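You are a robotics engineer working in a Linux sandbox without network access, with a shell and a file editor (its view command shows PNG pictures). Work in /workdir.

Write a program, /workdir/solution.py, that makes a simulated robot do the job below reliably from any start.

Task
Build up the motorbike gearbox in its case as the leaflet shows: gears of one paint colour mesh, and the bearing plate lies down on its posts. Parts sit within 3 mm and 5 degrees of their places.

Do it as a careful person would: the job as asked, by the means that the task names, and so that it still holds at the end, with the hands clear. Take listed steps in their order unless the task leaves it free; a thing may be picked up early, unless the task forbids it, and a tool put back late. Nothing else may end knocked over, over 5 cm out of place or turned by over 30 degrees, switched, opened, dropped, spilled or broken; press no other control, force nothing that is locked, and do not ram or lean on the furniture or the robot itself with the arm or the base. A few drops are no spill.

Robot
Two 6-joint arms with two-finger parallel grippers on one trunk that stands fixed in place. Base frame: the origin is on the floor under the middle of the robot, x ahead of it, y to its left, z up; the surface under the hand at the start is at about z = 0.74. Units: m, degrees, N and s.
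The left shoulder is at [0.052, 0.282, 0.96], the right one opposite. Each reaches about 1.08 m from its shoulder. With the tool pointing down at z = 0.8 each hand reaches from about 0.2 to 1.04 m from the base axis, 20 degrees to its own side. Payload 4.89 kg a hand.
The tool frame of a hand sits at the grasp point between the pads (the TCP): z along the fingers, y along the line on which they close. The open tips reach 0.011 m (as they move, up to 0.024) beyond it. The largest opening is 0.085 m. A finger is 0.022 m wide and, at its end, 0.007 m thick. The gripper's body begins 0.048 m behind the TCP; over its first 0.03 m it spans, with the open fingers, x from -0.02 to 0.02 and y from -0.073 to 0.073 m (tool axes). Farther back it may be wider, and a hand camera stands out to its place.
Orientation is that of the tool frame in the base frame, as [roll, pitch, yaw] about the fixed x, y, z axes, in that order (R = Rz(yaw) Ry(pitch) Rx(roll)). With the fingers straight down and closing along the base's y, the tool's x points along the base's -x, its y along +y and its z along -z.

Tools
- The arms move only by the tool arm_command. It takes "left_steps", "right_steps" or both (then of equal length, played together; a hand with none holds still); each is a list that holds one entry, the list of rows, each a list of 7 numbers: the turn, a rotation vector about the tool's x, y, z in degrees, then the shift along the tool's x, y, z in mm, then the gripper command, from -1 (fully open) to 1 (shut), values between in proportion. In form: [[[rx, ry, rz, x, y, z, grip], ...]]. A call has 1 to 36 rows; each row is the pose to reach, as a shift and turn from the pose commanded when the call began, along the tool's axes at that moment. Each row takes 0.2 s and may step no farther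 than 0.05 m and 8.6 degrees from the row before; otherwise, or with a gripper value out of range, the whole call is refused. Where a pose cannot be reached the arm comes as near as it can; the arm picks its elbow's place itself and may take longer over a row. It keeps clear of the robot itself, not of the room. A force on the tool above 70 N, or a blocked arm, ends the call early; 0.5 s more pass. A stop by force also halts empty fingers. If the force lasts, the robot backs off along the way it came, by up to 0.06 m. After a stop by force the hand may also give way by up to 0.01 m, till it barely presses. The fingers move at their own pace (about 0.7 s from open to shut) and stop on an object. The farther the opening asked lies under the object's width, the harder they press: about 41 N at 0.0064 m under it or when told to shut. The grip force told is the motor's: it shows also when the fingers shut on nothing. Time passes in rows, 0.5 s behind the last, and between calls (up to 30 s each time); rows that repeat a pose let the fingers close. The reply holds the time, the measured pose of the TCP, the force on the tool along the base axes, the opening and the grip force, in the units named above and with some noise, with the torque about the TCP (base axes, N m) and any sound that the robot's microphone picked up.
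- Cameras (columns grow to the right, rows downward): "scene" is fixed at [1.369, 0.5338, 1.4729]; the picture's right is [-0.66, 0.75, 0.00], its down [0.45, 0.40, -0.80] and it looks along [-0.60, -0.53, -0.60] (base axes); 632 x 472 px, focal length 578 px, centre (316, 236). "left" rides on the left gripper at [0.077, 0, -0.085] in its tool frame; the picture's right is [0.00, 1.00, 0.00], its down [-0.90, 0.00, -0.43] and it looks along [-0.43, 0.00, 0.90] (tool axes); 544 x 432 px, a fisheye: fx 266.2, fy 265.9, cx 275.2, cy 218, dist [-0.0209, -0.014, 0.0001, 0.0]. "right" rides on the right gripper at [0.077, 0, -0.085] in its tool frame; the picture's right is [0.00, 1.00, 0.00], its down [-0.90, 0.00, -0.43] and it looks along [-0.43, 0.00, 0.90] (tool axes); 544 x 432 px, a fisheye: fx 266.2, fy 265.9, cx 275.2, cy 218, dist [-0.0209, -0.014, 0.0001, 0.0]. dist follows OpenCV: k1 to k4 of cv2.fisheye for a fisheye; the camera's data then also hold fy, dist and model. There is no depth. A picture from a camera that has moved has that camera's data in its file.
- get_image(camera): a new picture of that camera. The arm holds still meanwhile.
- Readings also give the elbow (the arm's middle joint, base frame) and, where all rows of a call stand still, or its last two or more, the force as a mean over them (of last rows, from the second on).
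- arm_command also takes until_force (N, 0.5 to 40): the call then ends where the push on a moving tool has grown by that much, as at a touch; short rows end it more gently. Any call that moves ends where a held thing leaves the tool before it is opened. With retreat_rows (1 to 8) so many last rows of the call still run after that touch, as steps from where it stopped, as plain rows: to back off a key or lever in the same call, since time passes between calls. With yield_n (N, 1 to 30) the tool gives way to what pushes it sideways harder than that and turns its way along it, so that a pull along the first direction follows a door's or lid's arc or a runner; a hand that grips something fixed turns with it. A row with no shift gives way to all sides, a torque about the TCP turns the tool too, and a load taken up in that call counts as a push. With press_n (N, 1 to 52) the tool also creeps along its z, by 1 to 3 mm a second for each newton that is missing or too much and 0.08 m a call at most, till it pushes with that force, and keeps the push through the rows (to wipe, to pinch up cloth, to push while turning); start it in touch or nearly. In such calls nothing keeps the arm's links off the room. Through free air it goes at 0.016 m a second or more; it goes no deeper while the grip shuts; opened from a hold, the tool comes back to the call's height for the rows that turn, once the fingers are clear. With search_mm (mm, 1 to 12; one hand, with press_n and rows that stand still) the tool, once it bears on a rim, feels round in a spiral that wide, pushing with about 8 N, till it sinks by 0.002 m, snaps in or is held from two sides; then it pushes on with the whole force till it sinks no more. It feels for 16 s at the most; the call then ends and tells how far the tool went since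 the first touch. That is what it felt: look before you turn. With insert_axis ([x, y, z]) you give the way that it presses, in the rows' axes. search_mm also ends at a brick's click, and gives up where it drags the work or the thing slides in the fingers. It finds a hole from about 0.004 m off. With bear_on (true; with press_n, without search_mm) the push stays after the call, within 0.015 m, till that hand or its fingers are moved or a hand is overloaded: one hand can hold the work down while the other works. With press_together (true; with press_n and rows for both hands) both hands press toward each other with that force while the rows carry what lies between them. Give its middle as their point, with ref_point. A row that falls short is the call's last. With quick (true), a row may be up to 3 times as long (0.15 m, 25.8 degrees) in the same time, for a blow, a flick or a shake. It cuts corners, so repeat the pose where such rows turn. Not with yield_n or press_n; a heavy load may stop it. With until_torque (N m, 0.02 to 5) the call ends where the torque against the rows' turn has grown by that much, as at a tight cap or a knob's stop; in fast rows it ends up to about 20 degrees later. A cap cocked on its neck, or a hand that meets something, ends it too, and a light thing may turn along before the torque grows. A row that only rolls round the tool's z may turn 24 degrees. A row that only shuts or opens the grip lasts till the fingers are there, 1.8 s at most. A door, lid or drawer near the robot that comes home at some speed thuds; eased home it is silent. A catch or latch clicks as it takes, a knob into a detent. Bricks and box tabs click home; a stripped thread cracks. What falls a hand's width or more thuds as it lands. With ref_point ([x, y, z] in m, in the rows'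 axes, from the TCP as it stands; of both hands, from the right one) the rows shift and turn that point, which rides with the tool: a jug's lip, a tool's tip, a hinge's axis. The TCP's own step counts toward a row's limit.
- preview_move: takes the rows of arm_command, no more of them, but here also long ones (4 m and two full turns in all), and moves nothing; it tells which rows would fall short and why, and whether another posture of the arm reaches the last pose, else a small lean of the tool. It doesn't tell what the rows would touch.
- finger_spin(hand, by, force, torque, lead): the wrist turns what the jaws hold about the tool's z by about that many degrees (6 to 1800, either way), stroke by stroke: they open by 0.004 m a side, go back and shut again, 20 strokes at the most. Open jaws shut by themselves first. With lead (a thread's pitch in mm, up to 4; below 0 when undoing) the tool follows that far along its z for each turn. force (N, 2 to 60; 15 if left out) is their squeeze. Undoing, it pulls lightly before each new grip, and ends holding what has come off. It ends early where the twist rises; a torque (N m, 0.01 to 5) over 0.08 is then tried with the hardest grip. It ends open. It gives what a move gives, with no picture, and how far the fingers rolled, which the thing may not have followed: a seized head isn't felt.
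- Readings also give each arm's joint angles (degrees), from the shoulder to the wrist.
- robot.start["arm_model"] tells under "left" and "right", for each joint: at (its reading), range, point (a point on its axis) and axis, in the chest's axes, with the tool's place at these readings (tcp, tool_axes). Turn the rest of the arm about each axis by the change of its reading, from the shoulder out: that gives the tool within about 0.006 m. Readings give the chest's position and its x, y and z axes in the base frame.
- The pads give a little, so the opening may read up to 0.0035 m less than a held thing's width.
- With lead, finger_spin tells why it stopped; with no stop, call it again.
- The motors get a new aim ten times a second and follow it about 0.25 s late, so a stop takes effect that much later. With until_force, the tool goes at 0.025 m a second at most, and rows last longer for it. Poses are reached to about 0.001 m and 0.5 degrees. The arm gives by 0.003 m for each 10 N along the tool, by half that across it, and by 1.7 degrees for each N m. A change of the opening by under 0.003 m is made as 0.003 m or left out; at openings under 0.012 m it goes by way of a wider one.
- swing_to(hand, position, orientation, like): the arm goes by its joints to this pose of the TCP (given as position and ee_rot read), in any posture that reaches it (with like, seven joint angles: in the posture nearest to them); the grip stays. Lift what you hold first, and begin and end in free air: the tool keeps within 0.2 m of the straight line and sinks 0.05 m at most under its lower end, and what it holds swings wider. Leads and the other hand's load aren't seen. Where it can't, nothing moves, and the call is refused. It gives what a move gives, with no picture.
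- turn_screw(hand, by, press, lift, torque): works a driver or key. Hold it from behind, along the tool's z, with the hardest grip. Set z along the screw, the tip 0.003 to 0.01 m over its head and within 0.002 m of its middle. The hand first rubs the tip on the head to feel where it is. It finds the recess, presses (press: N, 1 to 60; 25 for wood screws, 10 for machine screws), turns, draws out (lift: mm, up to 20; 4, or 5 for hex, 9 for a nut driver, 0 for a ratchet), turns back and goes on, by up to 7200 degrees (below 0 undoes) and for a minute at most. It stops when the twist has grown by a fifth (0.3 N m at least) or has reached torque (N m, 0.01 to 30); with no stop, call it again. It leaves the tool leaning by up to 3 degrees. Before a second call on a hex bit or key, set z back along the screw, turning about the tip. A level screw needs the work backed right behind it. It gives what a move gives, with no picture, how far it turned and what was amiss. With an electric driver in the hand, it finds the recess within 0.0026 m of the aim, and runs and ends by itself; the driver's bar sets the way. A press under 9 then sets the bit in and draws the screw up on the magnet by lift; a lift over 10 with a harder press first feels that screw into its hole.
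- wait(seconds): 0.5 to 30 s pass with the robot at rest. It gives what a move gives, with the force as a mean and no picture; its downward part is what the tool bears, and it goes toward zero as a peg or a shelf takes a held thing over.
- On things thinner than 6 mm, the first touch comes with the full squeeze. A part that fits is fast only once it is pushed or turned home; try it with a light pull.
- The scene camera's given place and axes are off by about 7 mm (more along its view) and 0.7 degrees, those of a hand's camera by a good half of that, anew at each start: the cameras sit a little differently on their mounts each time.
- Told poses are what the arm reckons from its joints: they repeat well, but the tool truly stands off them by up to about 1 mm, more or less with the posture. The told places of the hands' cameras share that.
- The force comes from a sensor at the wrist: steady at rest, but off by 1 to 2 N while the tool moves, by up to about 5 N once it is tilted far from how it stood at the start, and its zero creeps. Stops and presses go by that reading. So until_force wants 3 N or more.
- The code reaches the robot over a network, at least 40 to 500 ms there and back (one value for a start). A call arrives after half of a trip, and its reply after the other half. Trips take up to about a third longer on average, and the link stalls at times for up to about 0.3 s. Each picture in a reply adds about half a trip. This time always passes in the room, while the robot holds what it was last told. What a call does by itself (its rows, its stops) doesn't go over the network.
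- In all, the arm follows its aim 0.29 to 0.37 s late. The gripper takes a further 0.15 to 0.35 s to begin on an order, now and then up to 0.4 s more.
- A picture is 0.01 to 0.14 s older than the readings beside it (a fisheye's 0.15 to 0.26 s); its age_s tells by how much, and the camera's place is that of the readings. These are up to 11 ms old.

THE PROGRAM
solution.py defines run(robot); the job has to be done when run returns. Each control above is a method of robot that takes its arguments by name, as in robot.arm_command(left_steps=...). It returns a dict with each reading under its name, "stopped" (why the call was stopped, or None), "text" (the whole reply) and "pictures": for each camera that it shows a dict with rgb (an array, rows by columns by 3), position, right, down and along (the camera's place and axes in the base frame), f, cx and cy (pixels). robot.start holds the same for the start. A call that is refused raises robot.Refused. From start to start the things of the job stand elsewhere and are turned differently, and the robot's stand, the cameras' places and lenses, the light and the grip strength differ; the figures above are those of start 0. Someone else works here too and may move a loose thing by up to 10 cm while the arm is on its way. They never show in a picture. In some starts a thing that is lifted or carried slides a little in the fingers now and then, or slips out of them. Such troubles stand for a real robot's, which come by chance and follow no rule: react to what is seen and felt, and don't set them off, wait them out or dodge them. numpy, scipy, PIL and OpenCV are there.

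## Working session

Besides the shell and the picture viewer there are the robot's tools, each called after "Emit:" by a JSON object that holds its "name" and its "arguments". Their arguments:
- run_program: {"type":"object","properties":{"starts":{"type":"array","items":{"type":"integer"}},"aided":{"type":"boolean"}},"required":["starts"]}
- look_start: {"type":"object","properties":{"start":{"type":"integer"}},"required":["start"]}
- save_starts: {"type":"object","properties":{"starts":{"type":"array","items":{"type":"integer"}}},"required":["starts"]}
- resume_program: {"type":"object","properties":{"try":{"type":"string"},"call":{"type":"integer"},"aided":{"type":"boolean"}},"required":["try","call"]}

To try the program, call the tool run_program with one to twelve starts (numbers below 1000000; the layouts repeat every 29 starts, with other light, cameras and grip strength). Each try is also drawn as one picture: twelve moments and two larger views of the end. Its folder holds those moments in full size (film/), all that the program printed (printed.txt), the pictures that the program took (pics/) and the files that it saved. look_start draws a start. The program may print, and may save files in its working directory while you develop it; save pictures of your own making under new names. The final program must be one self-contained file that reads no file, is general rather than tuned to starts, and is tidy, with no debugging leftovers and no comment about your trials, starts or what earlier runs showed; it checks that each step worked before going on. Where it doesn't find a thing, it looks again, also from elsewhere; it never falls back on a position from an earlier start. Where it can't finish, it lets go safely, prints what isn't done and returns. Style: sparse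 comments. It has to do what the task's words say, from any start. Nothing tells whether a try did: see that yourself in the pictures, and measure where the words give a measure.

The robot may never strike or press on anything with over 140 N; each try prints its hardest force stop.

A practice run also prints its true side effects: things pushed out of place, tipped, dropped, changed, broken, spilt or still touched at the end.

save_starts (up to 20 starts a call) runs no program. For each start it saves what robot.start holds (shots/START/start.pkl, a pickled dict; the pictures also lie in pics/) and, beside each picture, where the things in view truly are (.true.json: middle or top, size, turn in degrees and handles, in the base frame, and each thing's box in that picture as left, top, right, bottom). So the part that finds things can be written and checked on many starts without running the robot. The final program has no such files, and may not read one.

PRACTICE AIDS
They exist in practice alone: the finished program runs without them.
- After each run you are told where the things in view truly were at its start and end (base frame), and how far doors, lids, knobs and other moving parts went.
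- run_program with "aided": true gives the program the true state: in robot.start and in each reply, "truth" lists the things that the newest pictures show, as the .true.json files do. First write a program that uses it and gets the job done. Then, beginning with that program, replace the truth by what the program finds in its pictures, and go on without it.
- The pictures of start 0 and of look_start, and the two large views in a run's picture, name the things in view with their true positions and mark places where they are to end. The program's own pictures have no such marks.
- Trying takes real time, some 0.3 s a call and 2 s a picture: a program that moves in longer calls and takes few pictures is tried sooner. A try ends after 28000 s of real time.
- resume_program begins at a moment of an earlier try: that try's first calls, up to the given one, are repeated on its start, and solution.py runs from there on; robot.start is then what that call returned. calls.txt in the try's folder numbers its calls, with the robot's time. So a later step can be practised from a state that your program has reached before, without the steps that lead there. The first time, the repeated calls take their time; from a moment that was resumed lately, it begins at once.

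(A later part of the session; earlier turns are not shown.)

```bash
cd /workdir && cat src/p1_view.py src/p2_arm.py
```

```text
"""Builds up the motorbike gearbox in its case, in the order of the leaflet."""
import heapq
import itertools

import cv2
import numpy as np
from scipy import ndimage
from scipy.optimize import least_squares, minimize
from scipy.spatial.transform import Rotation

MM = 1e-3
UP = np.array([0.0, 0.0, 1.0])
HANDS = ('left', 'right')
TABLE = 0.74
OPEN, SPREAD, TIPS, PALM = 0.085, 0.012, 0.0243, 0.0455
CAMERA = np.array([0.077, 0.0, -0.085])
TRIES = ((0, 0), (2, 0), (-2, 0), (0, 1.5), (0, -1.5), (4, 0), (-4, 0), (6, 0), (-6, 0))

HOLE_ROW = np.array([-84.0, -52.0, -6.0, 35.0, 84.0]) * MM
HOLE_TOP = np.array([96.0, 31.5, 31.5, 31.5, 96.0]) * MM
HOLE_RADIUS = np.array([5.0, 6.0, 6.0, 6.0, 5.0]) * MM
BORE, RUN_UP, UPRIGHT = 7 * MM, 8 * MM, 0.97
DRUM, PLATE = 14, 15
SURVEY = ((0.38, 0.22, 0, 0), (0.62, 0.08, 0, 0), (0.84, 0.14, 0, 10), (0.8, 0.36, -150, 0), (0.55, 0.45, -90, 0))
SHAFT_TOP, OVER = TABLE + 0.11, TABLE + 0.152
LEAFLET_HALF, LEAFLET_TOP, LEAFLET_HEEL = 0.21, np.array([-0.15, 0.0, 0.264]), np.array([-0.195, 0.0, 0.0])


def unit(v):
    return v / np.linalg.norm(v, axis=-1, keepdims=True)


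def heading(angle):
    """Level unit vectors at these angles (degrees)."""
    a = np.radians(angle)
    return np.stack([np.cos(a), np.sin(a), np.zeros_like(a)], -1)


def bearing(v):
    return np.degrees(np.arctan2(v[..., 1], v[..., 0]))


def wrap(angle, period=360.0):
    return (angle + period / 2) % period - period / 2


def at_height(p, z):
    return np.array([p[0], p[1], z])


def apart(p, q):
    """Level distance."""
    d = np.asarray(p)[..., :2] - np.asarray(q)[..., :2]
    return np.hypot(d[..., 0], d[..., 1])


def ramp(x, low, high):
    return np.clip((x - low) / (high - low), 0, 1)


def around(n):
    return heading(np.arange(n) * 360.0 / n)


def frame(axis):
    """Three directions as rows: the last is the axis, the middle one is level."""
    side = heading(bearing(axis) + 90)
    return np.array([np.cross(side, axis), side, axis])


class View:
    """A picture with its camera, and its colours measured against those of the bench."""

    def __init__(self, picture, tint=None):
        self.picture = picture
        self.fisheye = picture.get('model') == 'fisheye'
        self.focal = np.array([picture['f'], picture.get('fy', picture['f'])])
        self.middle = np.array([picture['cx'], picture['cy']])
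        u, _, v = np.linalg.svd(np.array([picture[k] for k in ('right', 'down', 'along')]).T)
        self.told_axes, self.told_place = u @ v, np.array(picture['position'], float)
        self.remount(np.zeros(6))

        rgb = np.asarray(picture['rgb'], np.float32)
        clear = self.free_of_fingers(rgb.shape[:2])
        log = np.log(cv2.GaussianBlur(rgb, (0, 0), 0.7) + 4)
        red, blue, light = log[..., 0] - log[..., 1], log[..., 2] - log[..., 1], log.mean(2)
        lit = (clear > 0) & (light > np.percentile(light, 90) - 0.8)
        self.tint, level = self.bench_colour(red[lit], blue[lit], light[lit], tint)
        red, blue, light = red - self.tint[0] + 0.14, blue - self.tint[1] - 0.26, light - level
        bench = ramp(np.hypot((red - 0.135) / 0.075, (blue + 0.255) / 0.135), 1.35, 0.85) * ramp(light, -1.25, -0.9)
        plain = ramp(np.hypot(red / 0.09, (blue + 0.01) / 0.13), 1.4, 0.8)
        steel = np.maximum(ramp(blue - red, -0.28, -0.13), ramp(light, -0.65, -1.1)) * ramp(blue - red, 0.7, 0.3)
        shares = dict(zip('rgb', cv2.split(rgb / 255)), clear=clear, bench=bench, plain=plain,
                      paper=plain * ramp(light, -0.9, -0.4),
                      steel=steel * np.maximum(ramp(red, -0.1, -0.04), ramp(red + blue, -0.16, -0.06)),
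                      green=ramp(red, -0.06, -0.16) * ramp(blue, 0.12, 0.02),
                      yellow=ramp(blue - 0.16 * ramp(light, 0.1, 0.5), -0.42, -0.62) * ramp(abs(red - 0.2), 0.25, 0.15),
                      red=ramp(red, 0.3, 0.7) * ramp(blue, -0.4, -0.2),
                      blue=ramp(blue - red, 0.3, 0.7))
        self.layers = {'light': light, 'grey': rgb.mean(2)}
        self.layers.update((name, np.uint8(255 * share + 0.5)) for name, share in shares.items())

    @staticmethod
    def bench_colour(red, blue, light, tint):
        """The bench is the warmest of the colours that fill much of the picture."""
        if tint is None:
            count, rs, bs = np.histogram2d(red, blue, (60, 60), ((-0.2, 0.4), (-0.8, 0.4)))
            count = ndimage.gaussian_filter(count, 1.5)
            peaks = np.argwhere((count == ndimage.maximum_filter(count, 7)) & (count > 0.15 * count.max()))
            tint = max(((rs[i], bs[j]) for i, j in peaks), key=lambda t: t[0] - t[1])
        level = np.median(light)
        for _ in range(2):
            near = (abs(red - tint[0]) < 0.06) & (abs(blue - tint[1]) < 0.11)
            if near.sum() > 2000:
                tint, level = (np.median(red[near]), np.median(blue[near])), np.median(light[near])
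        return (float(tint[0]), float(tint[1])), float(level)

    def free_of_fingers(self, shape):
        mask = np.ones(shape, np.float32)
        if self.fisheye:
            mask[:] = 0
            cv2.circle(mask, (shape[1] // 2, shape[0] // 2), 262, 1.0, -1)
            half = np.array([(0, 432), (-272, 432), (-272, 330), (-205, 305), (-155, 298), (-118, 244),
                             (-74, 244), (-68, 290), (-76, 345), (-60, 356), (0, 356)])
            for side in (1, -1):
                cv2.fillPoly(mask, [np.int32(half * (side, 1) + (shape[1] // 2, 0))], 0.0)
        return mask

    def remount(self, mount):
        """mount: the camera's shift (mm) and turn (degrees) from where it is told to be."""
        self.place = self.told_place + self.told_axes @ mount[:3] * MM
        self.axes = self.told_axes @ Rotation.from_rotvec(mount[3:], degrees=True).as_matrix()
        return self

    def bend(self, angle):
        k, a = self.picture['dist'], angle * angle
        return 1 + a * (k[0] + a * (k[1] + a * (k[2] + a * k[3])))

    def pixel(self, points):
        q = (np.asarray(points) - self.place) @ self.axes
        if self.fisheye:
            r = np.hypot(q[..., 0], q[..., 1]) + 1e-12
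            angle = np.minimum(np.arctan2(r, q[..., 2]), 1.5)
            scale = angle * self.bend(angle) / r
        else:
            scale = 1 / np.maximum(q[..., 2], 1e-3)
        return q[..., :2] * scale[..., None] * self.focal + self.middle

    def ray(self, pixels):
        q = (np.asarray(pixels, float) - self.middle) / self.focal
        r = np.hypot(q[..., 0], q[..., 1]) + 1e-12
        angle = np.arctan(r)
        if self.fisheye:
            for _ in range(8):
                angle = r / self.bend(angle)
        d = np.concatenate([q * (np.sin(angle) / r)[..., None], np.cos(angle)[..., None]], -1)
        return d @ self.axes.T

    def onto(self, pixels, z):
        d = self.ray(pixels)
        return self.place + d * ((z - self.place[2]) / d[..., 2])[..., None]

    def read(self, points, *layers):
        """The named layers where these points show; zero outside the picture."""
        uv = self.pixel(points).astype(np.float32)
        shape, count = uv.shape[:-1], uv.size // 2
        uv = np.resize(uv, (count // 1000 + 1, 1000, 2))
        values = [cv2.remap(np.asarray(layer, np.float32), uv, None, cv2.INTER_LINEAR).ravel()[:count].reshape(shape)
                  / (255 if layer.dtype == np.uint8 else 1) for layer in map(self.layers.get, layers)]
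        return values[0] if len(values) == 1 else values

    def colour(self, points):
        return 255 * np.stack(self.read(points, 'r', 'g', 'b'), -1)

    def brassy(self, points):
        """Whether a yellow is that of brass (1) or that of paint (0)."""
        log = np.log(self.colour(points).mean(0) + 4)
        red, blue = log[::2] - log[1] - self.tint
        return ramp(red / max(-blue, 0.1), 0.06, 0.1)

    def grain(self, point):
        """The width of a pixel at a point."""
        return np.linalg.norm(point - self.place) / self.focal[0]

    def mask_leaflets(self, stands):
        ends = LEAFLET_HALF * heading([90, 90, -90, -90, 90])
        for stand in stands:
            for depth in (LEAFLET_TOP, LEAFLET_HEEL):
                corners = turned(ends + np.outer([0, 1, 1, 0, 0], depth), stand[2]) + at_height(stand, TABLE)
                rim = np.linspace(corners[:-1], corners[1:], 30, axis=1).reshape(-1, 3)
                cv2.fillPoly(self.layers['clear'], [np.int32(self.pixel(rim))], 0)
        return self


class Trouble(Exception):
    pass


class Slipped(Trouble):
    pass


class Missing(Trouble):
    pass


def make_pose(point, yaw, lean=0.0):
    """The fingers point down, then tip toward the yaw by the lean; they always close on a level line."""
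    point, yaw, lean = np.asarray(point, float), np.asarray(yaw, float), np.asarray(lean, float)
    return np.stack(np.broadcast_arrays(point[..., 0], point[..., 1], point[..., 2], yaw, lean), -1)


def tool_axes(pose):
    lean = np.radians(pose[..., 4:5])
    y = heading(pose[..., 3] + 90)
    z = heading(pose[..., 3]) * np.sin(lean) - UP * np.cos(lean)
    return np.stack([np.cross(y, z), y, z], -1)


def shifted(pose, shift):
    moved = np.array(pose, float)
    moved[..., :3] += shift
    return moved


def backed(pose, distance):
    return shifted(pose, -np.asarray(distance)[..., None] * tool_axes(pose)[..., 2])


def between(start, goal, step, turn):
    change = goal - start
    count = int(max(np.linalg.norm(change[:3]) / step, np.hypot(*change[3:]) / turn)) + 1
    return start + change * np.arange(1, count + 1)[:, None] / count


def tip_reach(gap):
    """How far the finger tips reach beyond the TCP at this opening."""
    return np.sqrt(0.0572 ** 2 - ((gap - 0.012) / 2) ** 2) - 0.033


def hand_balls(gap):
    """The gripper as balls (x, y, z, radius) in the tool frame; the first 24 are the pads."""
    half, tip = gap / 2 / MM, tip_reach(gap) / MM
    pairs = [(x, half + 6, tip - z, 6) for x in (-6, 0, 6) for z in (5, 14, 23, 32)]
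    pairs += [(x, half + y, tip - z, 11) for x in (-8, 8) for y, z in ((13, 44), (21, 58), (20, 74))]
    pairs += [(x, 47 + half * 0.28, z, 15) for x in (-6, 6) for z in (-62, -82)]
    pairs += [(0, 16, -68, 21), (0, 22, -96, 26), (54, 8, -112, 16), (83, 9, -100, 22), (-42, 9, -102, 20)]
    return np.array([(x, side * y, z, r) for x, y, z, r in pairs for side in (1, -1)]) * MM


def pinch(point, yaw, lean, gap, aside):
    """Poses that bring the edge of the finger tips to a point, so far aside from that edge's middle."""
    poses = make_pose(point, yaw, lean)
    return shifted(backed(poses, tip_reach(gap)), -tool_axes(poses)[..., 0] * np.asarray(aside)[..., None])


class Hold:
    """How a part sits in the fingers."""

    def __init__(self, part, pose, gap):
        axes, balls = tool_axes(pose), part.balls()
        if not part.long and part.axis @ axes[:, 2] > 0:
            part.axis = -part.axis
        self.part, self.pose, self.gap, self.angle = part, pose, gap, bearing(part.axis)
        self.centre = (part.centre - pose[:3]) @ axes * (1, 0, 1)
        self.axis = unit(part.axis @ axes * (1, part.askew, 1))
        self.balls = np.c_[(balls[:, :3] - pose[:3]) @ axes, balls[:, 3]]
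        tilt = part.tilt(pose[3])
        self.upright_lean = pose[4] + tilt
        self.resting_lean = pose[4] + (wrap(tilt - 90, 180) if part.lying else tilt)

    def hang(self, lean):
        """How far the part reaches below its centre."""
        return (self.balls[:, 3] - (self.balls[:, :3] - self.centre) @ tool_axes(make_pose(UP, 0, lean))[2]).max()

    def poses(self, centre, yaw, lean):
        """Poses that bring the part's centre to a point."""
        poses = make_pose(centre, yaw, lean)
        return shifted(poses, -tool_axes(poses) @ self.centre)

    def placed(self, pose):
        """The part's centre and axis in a pose."""
        return pose[:3] + tool_axes(pose) @ self.centre, np.round(tool_axes(pose) @ self.axis, 9)


class Hand:
    """One arm: its readings, its shape in a given pose, and its plain moves."""

    def __init__(self, robot, name, readings):
        self.robot, self.name, self.readings = robot, name, readings
        self.side = 1 if name == 'left' else -1
        self.base = np.add(readings['chest position'], robot.start['arm_model'][name]['point'][0])
        self.rest = make_pose((0.42, 0.56 * self.side, TABLE + 0.4), 0)
        self.grip, self.hold = -1.0, None
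        self.mount, self.tint, self.case = np.zeros(6), None, None

    def reading(self, key):
        return np.array(self.readings[f'{self.name}_{key}'], float)

    @property
    def position(self):
        return self.reading('position')

    @property
    def axes(self):
        return Rotation.from_euler('xyz', self.reading('ee_rot'), degrees=True).as_matrix()

    @property
    def gap(self):
        return float(self.reading('finger_gap'))

    @property
    def pose(self):
        _, y, z = self.axes.T
        yaw = bearing(y) - 90
        return self.unwound(make_pose(self.position, yaw, np.degrees(np.arctan2(z @ heading(yaw), -z[2]))))

    def swing(self, wrist):
        """The bearing of the plane in which the arm folds."""
        offset = np.arcsin(0.134 / np.maximum(apart(wrist, self.base), 0.135))
        return bearing(wrist - self.base) + self.side * np.degrees(offset)

    def unwound(self, pose):
        """The same pose, its yaw counted the way that the wrist can turn."""
        pose, swing = np.array(pose, float), self.swing(backed(pose, 0.242)[..., :3])
        pose[..., 3] = swing + wrap(pose[..., 3] - swing)
        return pose

    def shape(self, poses, slack):
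        """Whether the poses can be reached, and the arm in them as balls (centres, radii)."""
        x, _, z = np.moveaxis(tool_axes(poses), -1, 0)
        wrist = poses[:, :3] - 0.242 * z
        swing = self.swing(wrist)
        out, across = heading(swing), heading(swing + 90)
        inward, link = -self.side * across, unit(np.cross(z, across))
        knuckle = wrist - 0.1 * link - 0.134 * inward
        ahead, above = ((knuckle - self.base) * out).sum(1), knuckle[:, 2] - self.base[2]
        span = np.hypot(ahead, above)
        rise = np.arctan2(above, ahead) + np.arccos(np.minimum((0.425 ** 2 + span ** 2 - 0.392 ** 2) / (0.85 * span), 1))
        elbow = self.base + 0.425 * (out * np.cos(rise)[:, None] + UP * np.sin(rise)[:, None])
        roll = np.degrees(np.arctan2((np.cross(link, x) * z).sum(1), -(x * link).sum(1)))
        roll = wrap(roll - poses[:, 3] + swing) + poses[:, 3] - swing
        tilt = np.degrees(np.arctan2((z * out).sum(1), -z[:, 2]))
        reached = ((span < 0.812 + 0.003 * slack) & (span > 0.22) & (abs(roll) < 166 + 3 * slack)
                   & (abs((z * across).sum(1)) < 0.93) & (tilt > -55) & (wrist[:, 0] > 0.26)
                   & (np.minimum(wrist[:, 1] * self.side, poses[:, 1] * self.side) > -0.34))
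        balls = [(self.base + (elbow - self.base) * t + 0.138 * inward, 0.075) for t in np.linspace(0.45, 1, 10)]
        balls += [(elbow + t * inward, 0.08) for t in (0.02, 0.06, 0.1, 0.14)]
        balls += [(elbow + (knuckle - elbow) * t + 0.007 * inward, 0.07) for t in np.linspace(0.1, 1, 12)]
        balls += [(knuckle + t * inward, 0.053) for t in (0.06, 0.1, 0.134)] + [(wrist - 0.05 * link, 0.053)]
        balls += [(wrist + t * z, radius) for t, radius in ((-0.015, 0.053), (0.02, 0.053), (0.06, 0.045), (0.1, 0.041))]
        return reached, np.stack([p for p, _ in balls], 1), np.array([r for _, r in balls])

    def has_lost(self, stopped):
        """A part that was taken askew may turn in the fingers and still be held."""
        turned_over = abs(self.gap - self.hold.gap) > 3 * MM and not self.hold.part.askew
        return turned_over or self.gap < 4 * MM or 'left the tool' in stopped

    def send(self, rows, **options):
        reply = self.robot.arm_command(**{f'{self.name}_steps': [rows]}, **options)
        self.readings.update(reply)
        if self.hold and self.has_lost(reply['stopped'] or ''):
            part, self.hold = self.hold.part, None
            part.last_seen = self.position
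            raise Slipped(f'the {part.name} slipped out of the fingers')
        return reply['stopped']

    def follow(self, poses, **options):
        """Runs through poses that lie a row apart; tells why it was stopped, if it was."""
        for first in range(0, len(poses), 22):
            part, axes = np.array(poses[first:first + 22]), self.axes
            turns = Rotation.from_matrix(axes.T @ tool_axes(part)).as_rotvec(degrees=True)
            shifts = (part[:, :3] - self.position) @ axes / MM
            stopped = self.send(np.c_[turns, shifts, np.full(len(part), self.grip)].tolist(), **options)
            if stopped:
                return stopped
        return None

    def move(self, *goals, step=0.04):
        """Straight lines through free air, with a halt at each goal."""
        poses, start = [], self.pose
        for goal in goals:
            poses += [*between(start, goal, step, 7.0), goal, goal]
            start = goal
        stopped = self.follow(poses[:-1])
        if stopped or np.linalg.norm(self.position - start[:3]) > 0.008:
            raise Trouble(f'the {self.name} arm fell short of its aim ({stopped or "out of reach"})')

    def settle(self, goal, tolerance=0.4 * MM):
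        for _ in range(3):
            pose = self.pose
            if apart(pose, goal) > tolerance or abs(pose[3:] - goal[3:]).max() > tolerance / MM:
                self.move(pose + 0.7 * (goal - pose))

    def probe(self, *goals, force=5.0):
        """Creeps through the goals; tells whether it met something."""
        legs = [between(start, goal, 5 * MM, 3.0) for start, goal in zip((self.pose, *goals), goals)]
        return bool(self.follow(np.vstack(legs), until_force=force))

    def bear(self, force, give, rows):
        """One step toward a straight push with this force; the arm gives by so many mm a newton."""
        shift = (self.reading('contact_force') @ self.axes + force * UP) * (0.2, 0.2, give)
        self.send([[0.0, 0.0, 0.0, *np.clip(shift, -25, 25).tolist(), self.grip]] * rows)

    def press(self, force, down_to=np.inf, **options):
        """Pushes along the fingers, straighter and harder while above a height; eases off and tells how low it got."""
        self.send([[0.0] * 6 + [self.grip]] * 12, press_n=force, **options)
        for share in (1.0, 1.05, 1.1, 1.15, 1.2, 1.2):
            if self.position[2] > down_to:
                self.bear(share * force, 0.3, 6)
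        height = self.position[2]
        for _ in range(5):
            if np.linalg.norm(self.reading('contact_force')) > 5:
                self.bear(0, 0.45, 2)
        return height

    def release(self, width):
        self.hold = None
        self.set_gap(max(width, self.gap) + 10 * MM)

    def set_gap(self, gap):
        self.grip = float(np.clip(1 - gap / 0.0425, -1, 1))
        self.send([[0.0] * 6 + [self.grip]])

    def look(self):
        view = View(self.robot.get_image(camera=self.name)['pictures'][self.name], self.tint)
        return view.remount(self.mount)
```

```bash
cd /workdir && cat src/p4_parts.py
```

```text
def best_views(views, points):
    """The nearest of the pictures that show these points, and not from too low."""
    middle = points.mean(0)
    views = [v for v in views if v.read(points, 'clear').mean() > 0.9 and unit(v.place - middle)[2] > 0.45]
    views.sort(key=lambda v: v.grain(middle))
    return [v for v in views[:5] if v.grain(middle) < 1.5 * views[0].grain(middle)]


def cylinder(radius, low, high):
    return np.vstack([around(12) * radius + z * UP for z in (low, high)])


class Part:
    """A loose part. Its axis points from its foot to its head; hole and seat tell where the foot goes."""
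    bite, offsets, push, teeth, paint, least_likeness = 3.5 * MM, (), 12, 0, 'steel', 0.5
    lying = long = tight = False

    def __init__(self, name, hole, seat, width, height):
        self.name, self.hole = name, hole
        self.seat, self.width, self.height = TABLE + seat * MM, width * MM, height * MM
        self.centre, self.axis, self.last_seen = None, UP, None
        self.sure = self.askew = self.let_go = self.stuck = self.fitted = False
        self.mouth, self.hints, self.misleads = SHAFT_TOP, [], []

    def sightings(self, chart, case, vacant):
        """(likeness, centre, axis) of all that looks like this part in a vacant place, the best first."""
        found = [self.examine(chart.views, *guess) for guess in self.guesses(chart, case, vacant)]
        found = [(like * ramp(apart(centre, case.middle), 1.0, 0.35), centre, axis) for like, centre, axis in found]
        return sorted((f for f in found if f[0] > 0.25), key=lambda f: -f[0])

    def inspect(self, views):
        """(likeness, centre, axis) from close by."""
        return self.examine(views, self.centre, self.axis)

    def axis_in(self, case):
        return UP

    def place_in(self, case):
        """Where its centre belongs."""
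        return at_height(case.holes[self.hole], self.seat + self.height / 2)

    def tilt(self, yaw):
        """How far it is tipped toward a yaw."""
        return np.degrees(np.arctan2(self.axis @ heading(yaw), self.axis[2]))

    def rested(self, centre, axis):
        """Its centre and axis once it has come to rest on the bench."""
        return at_height(centre, TABLE + self.height / 2), UP

    def top(self):
        return self.balls()[:, 2:].sum(1).max()

    def block(self):
        return block(self.centre, self.centre, self.width / 2, self.top())

    def pieces(self):
        """The corners of its convex pieces, its axis upright."""
        return np.array([cylinder(self.width / 2 - 0.5 * MM, -self.height / 2, self.height / 2)])

    def turns(self):
        """Rotation vectors for some of the ways in which it may have fallen."""
        return np.vstack([np.zeros(3), around(8) * np.pi / 4, around(16)[:8] * np.pi / 2])

    def yaws(self, step):
        return np.arange(0, 360, step)

    def pinches(self, leans, offsets, step=10):
        yaw, lean, offset = patch(self.yaws(step), leans, offsets).T
        point = self.centre + (self.bite - self.height / 2) * UP
        return pinch(point + heading(yaw) * offset[:, None], yaw, lean, self.width, 7 * MM * np.clip(lean / 20, -1, 1))

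    def grasps(self):
        """Groups of poses in which the pads close on it, the handiest first."""
        yield self.pinches(0, 0)
        for lean in range(0, 55, 5):
            yield self.pinches((lean, -lean), (0, *self.offsets))
        for short in (3, 6, 8):
            yield self.pinches(np.arange(35, 56, 2.5), -short * MM, 2.5)

    def snatches(self, floor):
        """For taking it however it has fallen: (its width between the pads, poses, how awkward each is)."""
        corners = self.pieces().reshape(-1, 3) @ frame(self.axis)
        length = np.ptp(corners @ self.axis) if self.long else 0.025
        lean, offset, depth = patch(np.arange(-45, 46, 15), np.linspace(-0.2, 0.2, 5), (3 * MM, 10 * MM)).T
        for yaw in bearing(self.axis) + np.arange(0, 360, 15):
            points = self.centre + np.outer(offset * length, self.axis if self.long else heading(yaw))
            points[:, 2] = np.maximum(points[:, 2] - depth, TABLE + floor + 2 * MM)
            width, crosswise = np.ptp(corners @ heading(yaw + 90)), abs(self.axis @ heading(yaw + 90))
            if width < OPEN - SPREAD:
                yield (width, pinch(points, yaw, lean, width, 9 * MM * np.clip(lean / 20, -1, 1)),
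                       abs(lean) / 45 + 5 * abs(offset) + 3 * crosswise + (depth < 5 * MM))

    def seatings(self, hold, case):
        """Poses in which it sits in its place, the handiest first."""
        yaws = case.angle + np.array([0, 180, 10, 190, -10, 170] if abs(hold.upright_lean) < 2 else [])
        return hold.poses(self.place_in(case), yaws, 0)

    def slide(self, view, centre, axis):
        """How far from this centre it shows in the fingers."""
        return np.zeros(3)

    def touches(self):
        """Over which holes the finger tips bear on it once it is fitted, and at which opening."""
        return [(self.hole, 0.0)]


class Ring(Part):
    """A gear or a collar, known by its bore, its colour and how far out that reaches."""

    def __init__(self, name, hole, seat, width, height, paint, painted, teeth):
        super().__init__(name, hole, seat, width, height)
        self.paint, self.painted, self.teeth = paint, painted * MM, teeth

    def guesses(self, chart, case, vacant):
        paint, bench = chart.mean(0.012, self.paint, 'bench')
        terms = [(paint, around(36) * (self.painted - 2 * MM), 1.0), (paint, around(36) * (self.painted + 3 * MM), -0.7),
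                 (bench, around(36) * (self.width / 2 + 8 * MM), 0.3)]
        score, turn = chart.sweep(terms)
        return [(place + (self.height / 2 + case.floors(place)[0]) * UP, UP)
                for _, place, _ in chart.peaks(score * vacant, turn, 0.55, 0.012)[:6]]

    def balls(self):
        rim = around(12) @ frame(self.axis) * (self.width - self.height) / 2
        return np.c_[self.centre + rim, np.full(12, self.height / 2)]

    def slide(self, view, centre, axis):
        top = centre + self.height / 2 * UP
        bore = find_hole(view, top, BORE, 8 * MM)
        return np.zeros(3) if bore is None else bore - top

    def touches(self):
        return [(self.hole, 0.018)]

    def by_bore(self, views, top):
        matches, offsets = zip(*(hole_map(v, top, BORE, 5 * MM) for v in views))
        return top + offsets[0].reshape(-1, 3)[sum(matches).argmax()]

    def by_outline(self, views, top):
        spokes, radii = around(36), self.width / 2 + np.arange(-3, 6, 0.25) * MM
        for _ in range(6):
            rim = top - self.height / 2 * UP + spokes[:, None] * radii[:, None]
            hues = np.array([-np.diff(np.log(v.colour(rim) + 4)[..., 1:])[..., 0] for v in views])
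            hues -= np.median(hues[..., -4:], (1, 2), keepdims=True)
            inside = ramp(hues / np.maximum(np.median(hues.max(2), 1), 0.1)[:, None, None], 0.2, 0.6)
            reach = np.maximum.accumulate(inside[..., ::-1], 2).sum(2).mean(0) * 0.25 * MM
            top = top + 2 * np.clip(reach - np.median(reach), -2 * MM, 2 * MM) @ spokes / len(spokes)
        return top

    def examine(self, views, centre, axis):
        top, spokes = centre + self.height / 2 * UP, around(36)
        views = best_views(views, top + spokes * self.width / 2)
        if not views:
            return 0, centre, axis
        top = self.by_bore(views, top) if self.teeth else self.by_outline(views, top)
        bores = [trace_ring(v, top, BORE) for v in views]
        top = np.median([c for c, radius, scatter in bores if abs(radius - BORE) < MM and scatter < 0.3 * MM] or [top], 0)
        radii = np.arange(8 * MM, self.width / 2 + 8 * MM, 0.25 * MM)
        layers = np.array([v.read(top + spokes[:, None] * radii[:, None], self.paint, 'bench', 'green') for v in views])
        paint, bench, green = layers.mean((0, 2))
        edge = np.argmax(np.append(paint[4:-1] < 0.5 * paint[:8].max(), True)) + 4
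        excess = radii[edge] - self.painted
        if self.paint == 'blue' and bench[-1] > 0.9:
            excess = (excess + radii[np.argmax(bench > 0.5)] - self.width / 2) / 2
        likeness = np.exp(-(excess / (1.3 * MM + 0.03 * self.painted)) ** 2) * ramp(bench[-1] + green[-1], 0.15, 0.5)
        likeness *= ramp(paint[max(edge - 12, 2)] - paint[min(edge + 16, len(radii) - 1)], 0.35, 0.65)
        if self.paint == 'yellow' and self.painted < 15 * MM:
            brass = np.mean([v.brassy(top + spokes * 9.7 * MM) for v in views])
            likeness *= 1 - 0.75 * (brass if self.teeth else 1 - brass)
        return likeness, top - self.height / 2 * UP, UP


class Rod(Part):
    """A shaft, the drum or a dowel: round steps (length, width), known by their outline and shade."""

    def __init__(self, name, hole, seat, steps, width, bite, shade):
        super().__init__(name, hole, seat, width, sum(length for length, _ in steps))
        self.levels = np.cumsum([0] + [length for length, _ in steps]) * MM - self.height / 2
        self.radii, self.shade = np.array([0] + [across / 2 for _, across in steps] + [0]) * MM, shade
        self.bite, self.mouth, self.long = bite * MM, TABLE + HOLE_TOP[hole], len(steps) > 1
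        self.least_likeness = 0.33 if self.long else 0.46
        if not self.long:
            self.offsets, self.push, self.tight = (6 * MM, -6 * MM), 50, True

    @property
    def lying(self):
        return self.axis[2] < UPRIGHT

    def rested(self, centre, axis):
        if axis[2] > UPRIGHT:
            return super().rested(centre, axis)
        return at_height(centre, TABLE + self.width / 4 + self.radii.max() / 2), heading(bearing(axis))

    def block(self):
        ends = self.line(self.centre, self.axis, -0.45, 0.45)
        return block(ends[0], ends[-1], self.width / 2, self.top())

    def balls(self):
        along = np.linspace(-1, 1, 13) * (self.height / 2 - self.radii[1])
        radii = np.minimum(self.radii[np.searchsorted(self.levels, along)], self.height / 2 - abs(along))
        return np.c_[self.centre + np.outer(along, self.axis), radii]

    def pieces(self):
        return np.array([cylinder(*step) for step in zip(self.radii[1:], self.levels, self.levels[1:])])

    def grasps(self):
        """A lying one is taken with the hand leaning over its head, so that a quarter turn stands it up."""
        if not self.lying:
            yield from super().grasps()
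            return
        head, way, _ = patch([1] if self.long else [1, -1], [1, -1]).T
        points = self.centre + np.outer(head, self.axis) * 7 * MM - UP * min(self.width / 2 - 1.5 * MM, 10 * MM)
        for lean in (55, 50, 60, 45, 40, 35, 65, 0, 10, 20, 30):
            yield pinch(points, bearing(np.outer(-head * way, self.axis)), way * lean, self.width, way * 11 * MM * min(lean / 20, 1))

    def seatings(self, hold, case):
        if not self.long:
            return super().seatings(hold, case)
        turns = sorted(np.arange(0, 360, 15), key=lambda turn: abs(wrap(turn, 180)))
        return hold.poses(self.place_in(case), case.angle + np.array(turns), hold.upright_lean)

    def guesses(self, chart, case, vacant):
        tip, both, standing, lying = self.radii[1], np.array([-1, 1]), [], []
        vacant = vacant * (ndimage.uniform_filter(chart.mean(0.012, 'plain', 'bench')[1], int(0.06 / chart.step)) > 0.15)
        cuts = ((0.101, 'plain'), (0.101, 'steel')) if self.long else ((0.012, 'steel'), (0.024, 'steel'))
        cut = np.mean([chart.mean(*c)[0] for c in cuts], 0)
        score, turn = chart.sweep([(cut, around(12) * tip / 2, 1), (cut, around(36) * (tip + 5 * MM), -1)])
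        score *= 1 + ndimage.maximum_filter(chart.mean(0.006, 'green')[0], int(0.02 / chart.step))
        for _, place, _ in chart.peaks(score * vacant, turn, 0.15, 0.008)[:80]:
            floors = (0.0, 6 * MM) if 'shaft' in self.name else case.floors(place)
            standing += [(place + (self.height / 2 + floor) * UP, UP) for floor in floors]
        steel, = chart.mean(0.015 if self.width > 0.02 else 0.006, 'steel')
        along = np.outer(both, self.height / 2 - np.arange(3, 13) * MM).ravel()
        score, turn = chart.sweep([(steel, patch(along, both * tip / 2), 1), (steel, patch(along, both * (tip + 4 * MM)), -0.7),
                                   (steel, patch(both * (self.height / 2 + 4 * MM), 0), -0.3)], np.arange(0, 180, 5))
        for _, place, angle in chart.peaks(score * vacant, turn, 0.4, 0.012)[:10]:
            centre, axis = self.rested(place, heading(angle))
            lying.append((centre + case.floors(place)[0] * UP, axis))
        guesses = []
        for group, count in ((standing, 8), (lying, 3)):
            guesses += sorted(group, key=lambda g: -self.likeness(chart.views, *g, 2 * MM))[:count]
        return guesses + [(centre, -axis) for centre, axis in guesses if not axis[2] and self.long]

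    def inspect(self, views):
        ways = (1, -1) if self.lying and self.long else (1,)
        return max((self.examine(views, self.centre, way * self.axis) for way in ways), key=lambda found: found[0])

    def line(self, centre, axis, start, end):
        return centre + np.outer(np.linspace(start, end, 13) * self.height, axis)

    def likeness(self, views, centre, axis, play=0.0):
        views = best_views(views, self.line(centre, axis, -0.5, 0.5))
        if not views:
            return 0
        shifts, found = np.unique(patch([-play, 0, play], [-play, 0, play]), axis=0), []
        ends = centre + np.outer([1] if axis[2] else [1, -1], axis) * (self.height / 2 - 7 * MM * (1 - axis[2]))
        beside = np.outer([1, -1], np.cross(axis, UP)) * 11 * MM
        for view in views:
            rim, out = self.outline(view, centre, axis)
            strength = edge_strength(view, rim, out, shifts).max()
            if not self.long:
                bench, green = np.mean(view.read(rim + 4 * MM * out, 'bench', 'green'), 1)
                strength *= ramp(bench + green, 0.15, 0.6) * (1 + 0.7 * green)
            steel = view.read(ends[:, None] + around(8) * 2.5 * MM, 'steel').mean(1)
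            steel *= 1 - view.read(ends[:, None] + beside, 'steel').mean(1) * (1 - axis[2])
            shade = np.median(view.read(self.line(centre, axis, -0.3, 0.3), 'light')) - 0.4 * (1 - axis[2])
            found.append((strength, steel.min(), shade))
        strength, steel, shade = np.median(found, 0)
        return strength * ramp(steel, 0.15, 0.6) * np.interp(shade, self.shade, (0, 1, 1, 0))

    def outline(self, view, centre, axis):
        """Points of the outline as this camera sees it, and the way out at each."""
        sight = centre - view.place
        side = unit(np.cross(axis, sight) + 1e-9)
        away, arc, rows = np.cross(side, axis), heading(np.linspace(20, 160, 7))[:, :2], []
        for k, level in enumerate(self.levels):
            radius, end = self.radii[k:k + 2].max(), np.sign(self.radii[k] - self.radii[k + 1]) * axis
            if abs(self.radii[k] - self.radii[k + 1]) > 2 * MM:
                far = away * -np.sign((sight + level * axis) @ end)
                rows += [(level * axis + radius * out, np.cross(axis, out), out + end) for out in arc @ (side, far)]
            if k:
                back = min(self.radii[k] / (sight @ away), 0.7)
                flanks = [way * np.sqrt(1 - back ** 2) * side - back * away for way in (1, -1)]
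                count = int(np.sqrt((level - self.levels[k - 1]) / MM)) + 2
                rows += [(t * axis + self.radii[k] * out, axis, out)
                         for t in np.linspace(self.levels[k - 1], level, count)[1:-1] for out in flanks]
        points, along, out = np.array(rows).swapaxes(0, 1)
        normal = unit(np.cross(along, points + sight))
        return centre + points, normal * np.sign((normal * out).sum(1, keepdims=True))

    def align(self, views, centre, axis, ways, reach, swivel):
        """Shifts it along two ways, and swivels it between them, till its outline lies on the pictures' edges."""
        grid = patch(np.linspace(-1, 1, 9), np.linspace(-1, 1, 9))[:, :2] @ ways
        for scale in (1, 0.35, 0.12):
            trials = []
            for angle in np.unique(np.linspace(-1, 1, 7) * swivel * scale):
                trial, shifts = Rotation.from_rotvec(np.cross(*ways) * angle, degrees=True).apply(axis), grid * reach * scale
                edge = np.mean([edge_strength(v, *self.outline(v, centre, trial), shifts) for v in views], 0)
                trials.append((edge.max(), centre + shifts[edge.argmax()], trial))
            strength, centre, axis = max(trials, key=lambda t: t[0])
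        return strength, centre, axis

    def examine(self, views, centre, axis):
        views = best_views(views, self.line(centre, axis, -0.5, 0.5))
        if views:
            _, centre, axis = self.align(views, centre, axis, heading([0, 90]), 4 * MM, 0 if axis[2] else 8)
        return self.likeness(views, centre, axis), centre, axis


def edge_strength(view, points, out, shifts):
    """For each shift of an outline, how much the colours on its two sides differ (0 to 1)."""
    insets = np.array([0.6, 1.6])[:, None, None, None] * max(view.grain(points[0]), 0.8 * MM)
    points = points + shifts[:, None]
    inner, outer = np.log(view.colour(np.array([points - insets * out, points + insets * out])) + 12)
    clear = view.read(points[len(shifts) // 2], 'clear')
    return (np.tanh(np.linalg.norm(inner - outer, axis=-1) / 0.6) * clear).mean(0).sum(1) / (clear.sum() + 0.1)


class Plate(Part):
    """The bearing plate; its axis runs along the row of its holes."""
    bite, offsets, push, long = 2.5 * MM, (0.02, -0.02, 0.04, -0.04), 20, True

    def place_in(self, case):
        return at_height(case.middle, self.seat + self.height / 2)

    def axis_in(self, case):
        return heading(case.angle)

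    def tilt(self, yaw):
        return wrap(super().tilt(yaw) - 90, 180)

    def rested(self, centre, axis):
        return at_height(centre, TABLE + self.height / 2), heading(bearing(axis))

    def block(self):
        ends = self.holes(self.centre, self.axis)
        return block(ends[0], ends[-1], 0.022, self.top())

    def balls(self):
        grid = patch(0, (-0.015, 0, 0.015), np.linspace(-0.091, 0.091, 16)) @ frame(self.axis)
        return np.c_[self.centre + grid, np.full(len(grid), self.height / 2)]

    def pieces(self):
        return np.array([patch((-0.005, 0.005), (-0.02, 0.02), (z, z + 0.048)) for z in np.arange(-2, 2) * 0.048])

    def turns(self):
        return Rotation.from_euler('yz', patch(90, np.arange(0, 180, 10))[:, :2], degrees=True).as_rotvec()

    def yaws(self, step):
        return bearing(self.axis) + np.array([0, 180])

    def seatings(self, hold, case):
        yaws = [hold.pose[3] + case.angle - hold.angle] if abs(hold.upright_lean) < 2 else []
        return hold.poses(self.place_in(case), yaws, 0)

    def slide(self, view, centre, axis):
        holes = self.holes(centre, axis)
        found = [find_hole(view, hole, radius, 8 * MM) for hole, radius in zip(holes, HOLE_RADIUS)]
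        return np.median([f - hole for f, hole in zip(found, holes) if f is not None] or [np.zeros(3)], 0)

    def touches(self):
        return [(0, 0.018), (4, 0.018)]

    def holes(self, centre, axis):
        return centre + np.outer(HOLE_ROW, axis) + self.height / 2 * UP

    def guesses(self, chart, case, vacant):
        plain, bench = chart.mean(0.012, 'plain', 'bench')
        along, across = np.linspace(-0.09, 0.09, 30), np.linspace(-0.015, 0.015, 6)
        terms = [(plain, patch(along, [-0.016, 0.016]), 0.3), (bench, patch(along, [-0.026, 0.026]), 0.3),
                 (plain, patch([-0.093, 0.093], across), 0.2), (bench, patch([-0.101, 0.101], across), 0.2)]
        score, turn = chart.sweep(terms, np.arange(0, 180, 3))
        peaks = chart.peaks(score * vacant, turn, 0.6, 0.05)[:3]
        return [(place + self.height / 2 * UP, way * heading(angle)) for _, place, angle in peaks for way in (1, -1)]

    def examine(self, views, centre, axis, reach=6 * MM):
        rows, places = [], []
        for row, hole, radius in zip(HOLE_ROW, self.holes(centre, axis), HOLE_RADIUS):
            found = [find_hole(v, hole, radius, reach) for v in best_views(views, hole + around(8) * radius)]
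            found = [f for f in found if f is not None]
            if found:
                rows.append(row)
                places.append(np.median(found, 0))
        if len(rows) < 3:
            return 0, centre, axis
        axis = unit(np.polyfit(rows, places, 1)[0] * (1, 1, 0))
        middles = np.array(places) - np.outer(rows, axis)
        scatter = apart(middles, middles.mean(0)).max()
        return len(rows) / 5 * ramp(scatter, 3 * MM, MM), at_height(middles.mean(0), centre[2]), axis


def parts_in_order():
    shaft = [(20, 11), (3, 19), (58, 13.4), (17, 11)]
    parts = [Rod('input shaft', 2, 12, shaft, 13.4, 52, (-1.25, -1.0, 0.2, 0.4)),
             Rod('output shaft', 3, 12, shaft, 13.4, 52, (-4, -3, -1.2, -0.95))]
    pairs = [('white', 'plain', (3, 59, 28.3, 33), (2, 28, 13.0, 15)), ('yellow', 'yellow', (3, 54, 20.5, 30), (2, 34, 12.5, 18)),
             ('red', 'red', (3, 49, 17.5, 27), (2, 39, 13.7, 21)), ('blue', 'blue', (2, 45.5, 16.9, 25), (3, 42, 15.3, 23))]
    for level, (colour, paint, *gears) in enumerate(pairs):
        parts += [Ring(f'{colour} {"input" if hole == 2 else "output"} gear', hole, 36.5 + 12 * level, width, 12, paint, painted, teeth)
                  for hole, width, painted, teeth in gears]
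    parts += [Ring('thrust collar', hole, 84.3, 24, 10, 'yellow', 11.8, 0) for hole in (2, 3)]
    parts += [Rod('case dowel', hole, 84, [(26, 10)], 10, 16, (-4, -3, -0.85, -0.6)) for hole in (0, 4)]
    parts += [Rod('selector drum', 1, 12, [(22, 11), (60, 29.5), (16, 11)], 29.5, 68, (-1.8, -1.4, 0.1, 0.4))]
    return parts + [Plate('bearing plate', None, 96, 40, 10)]
```

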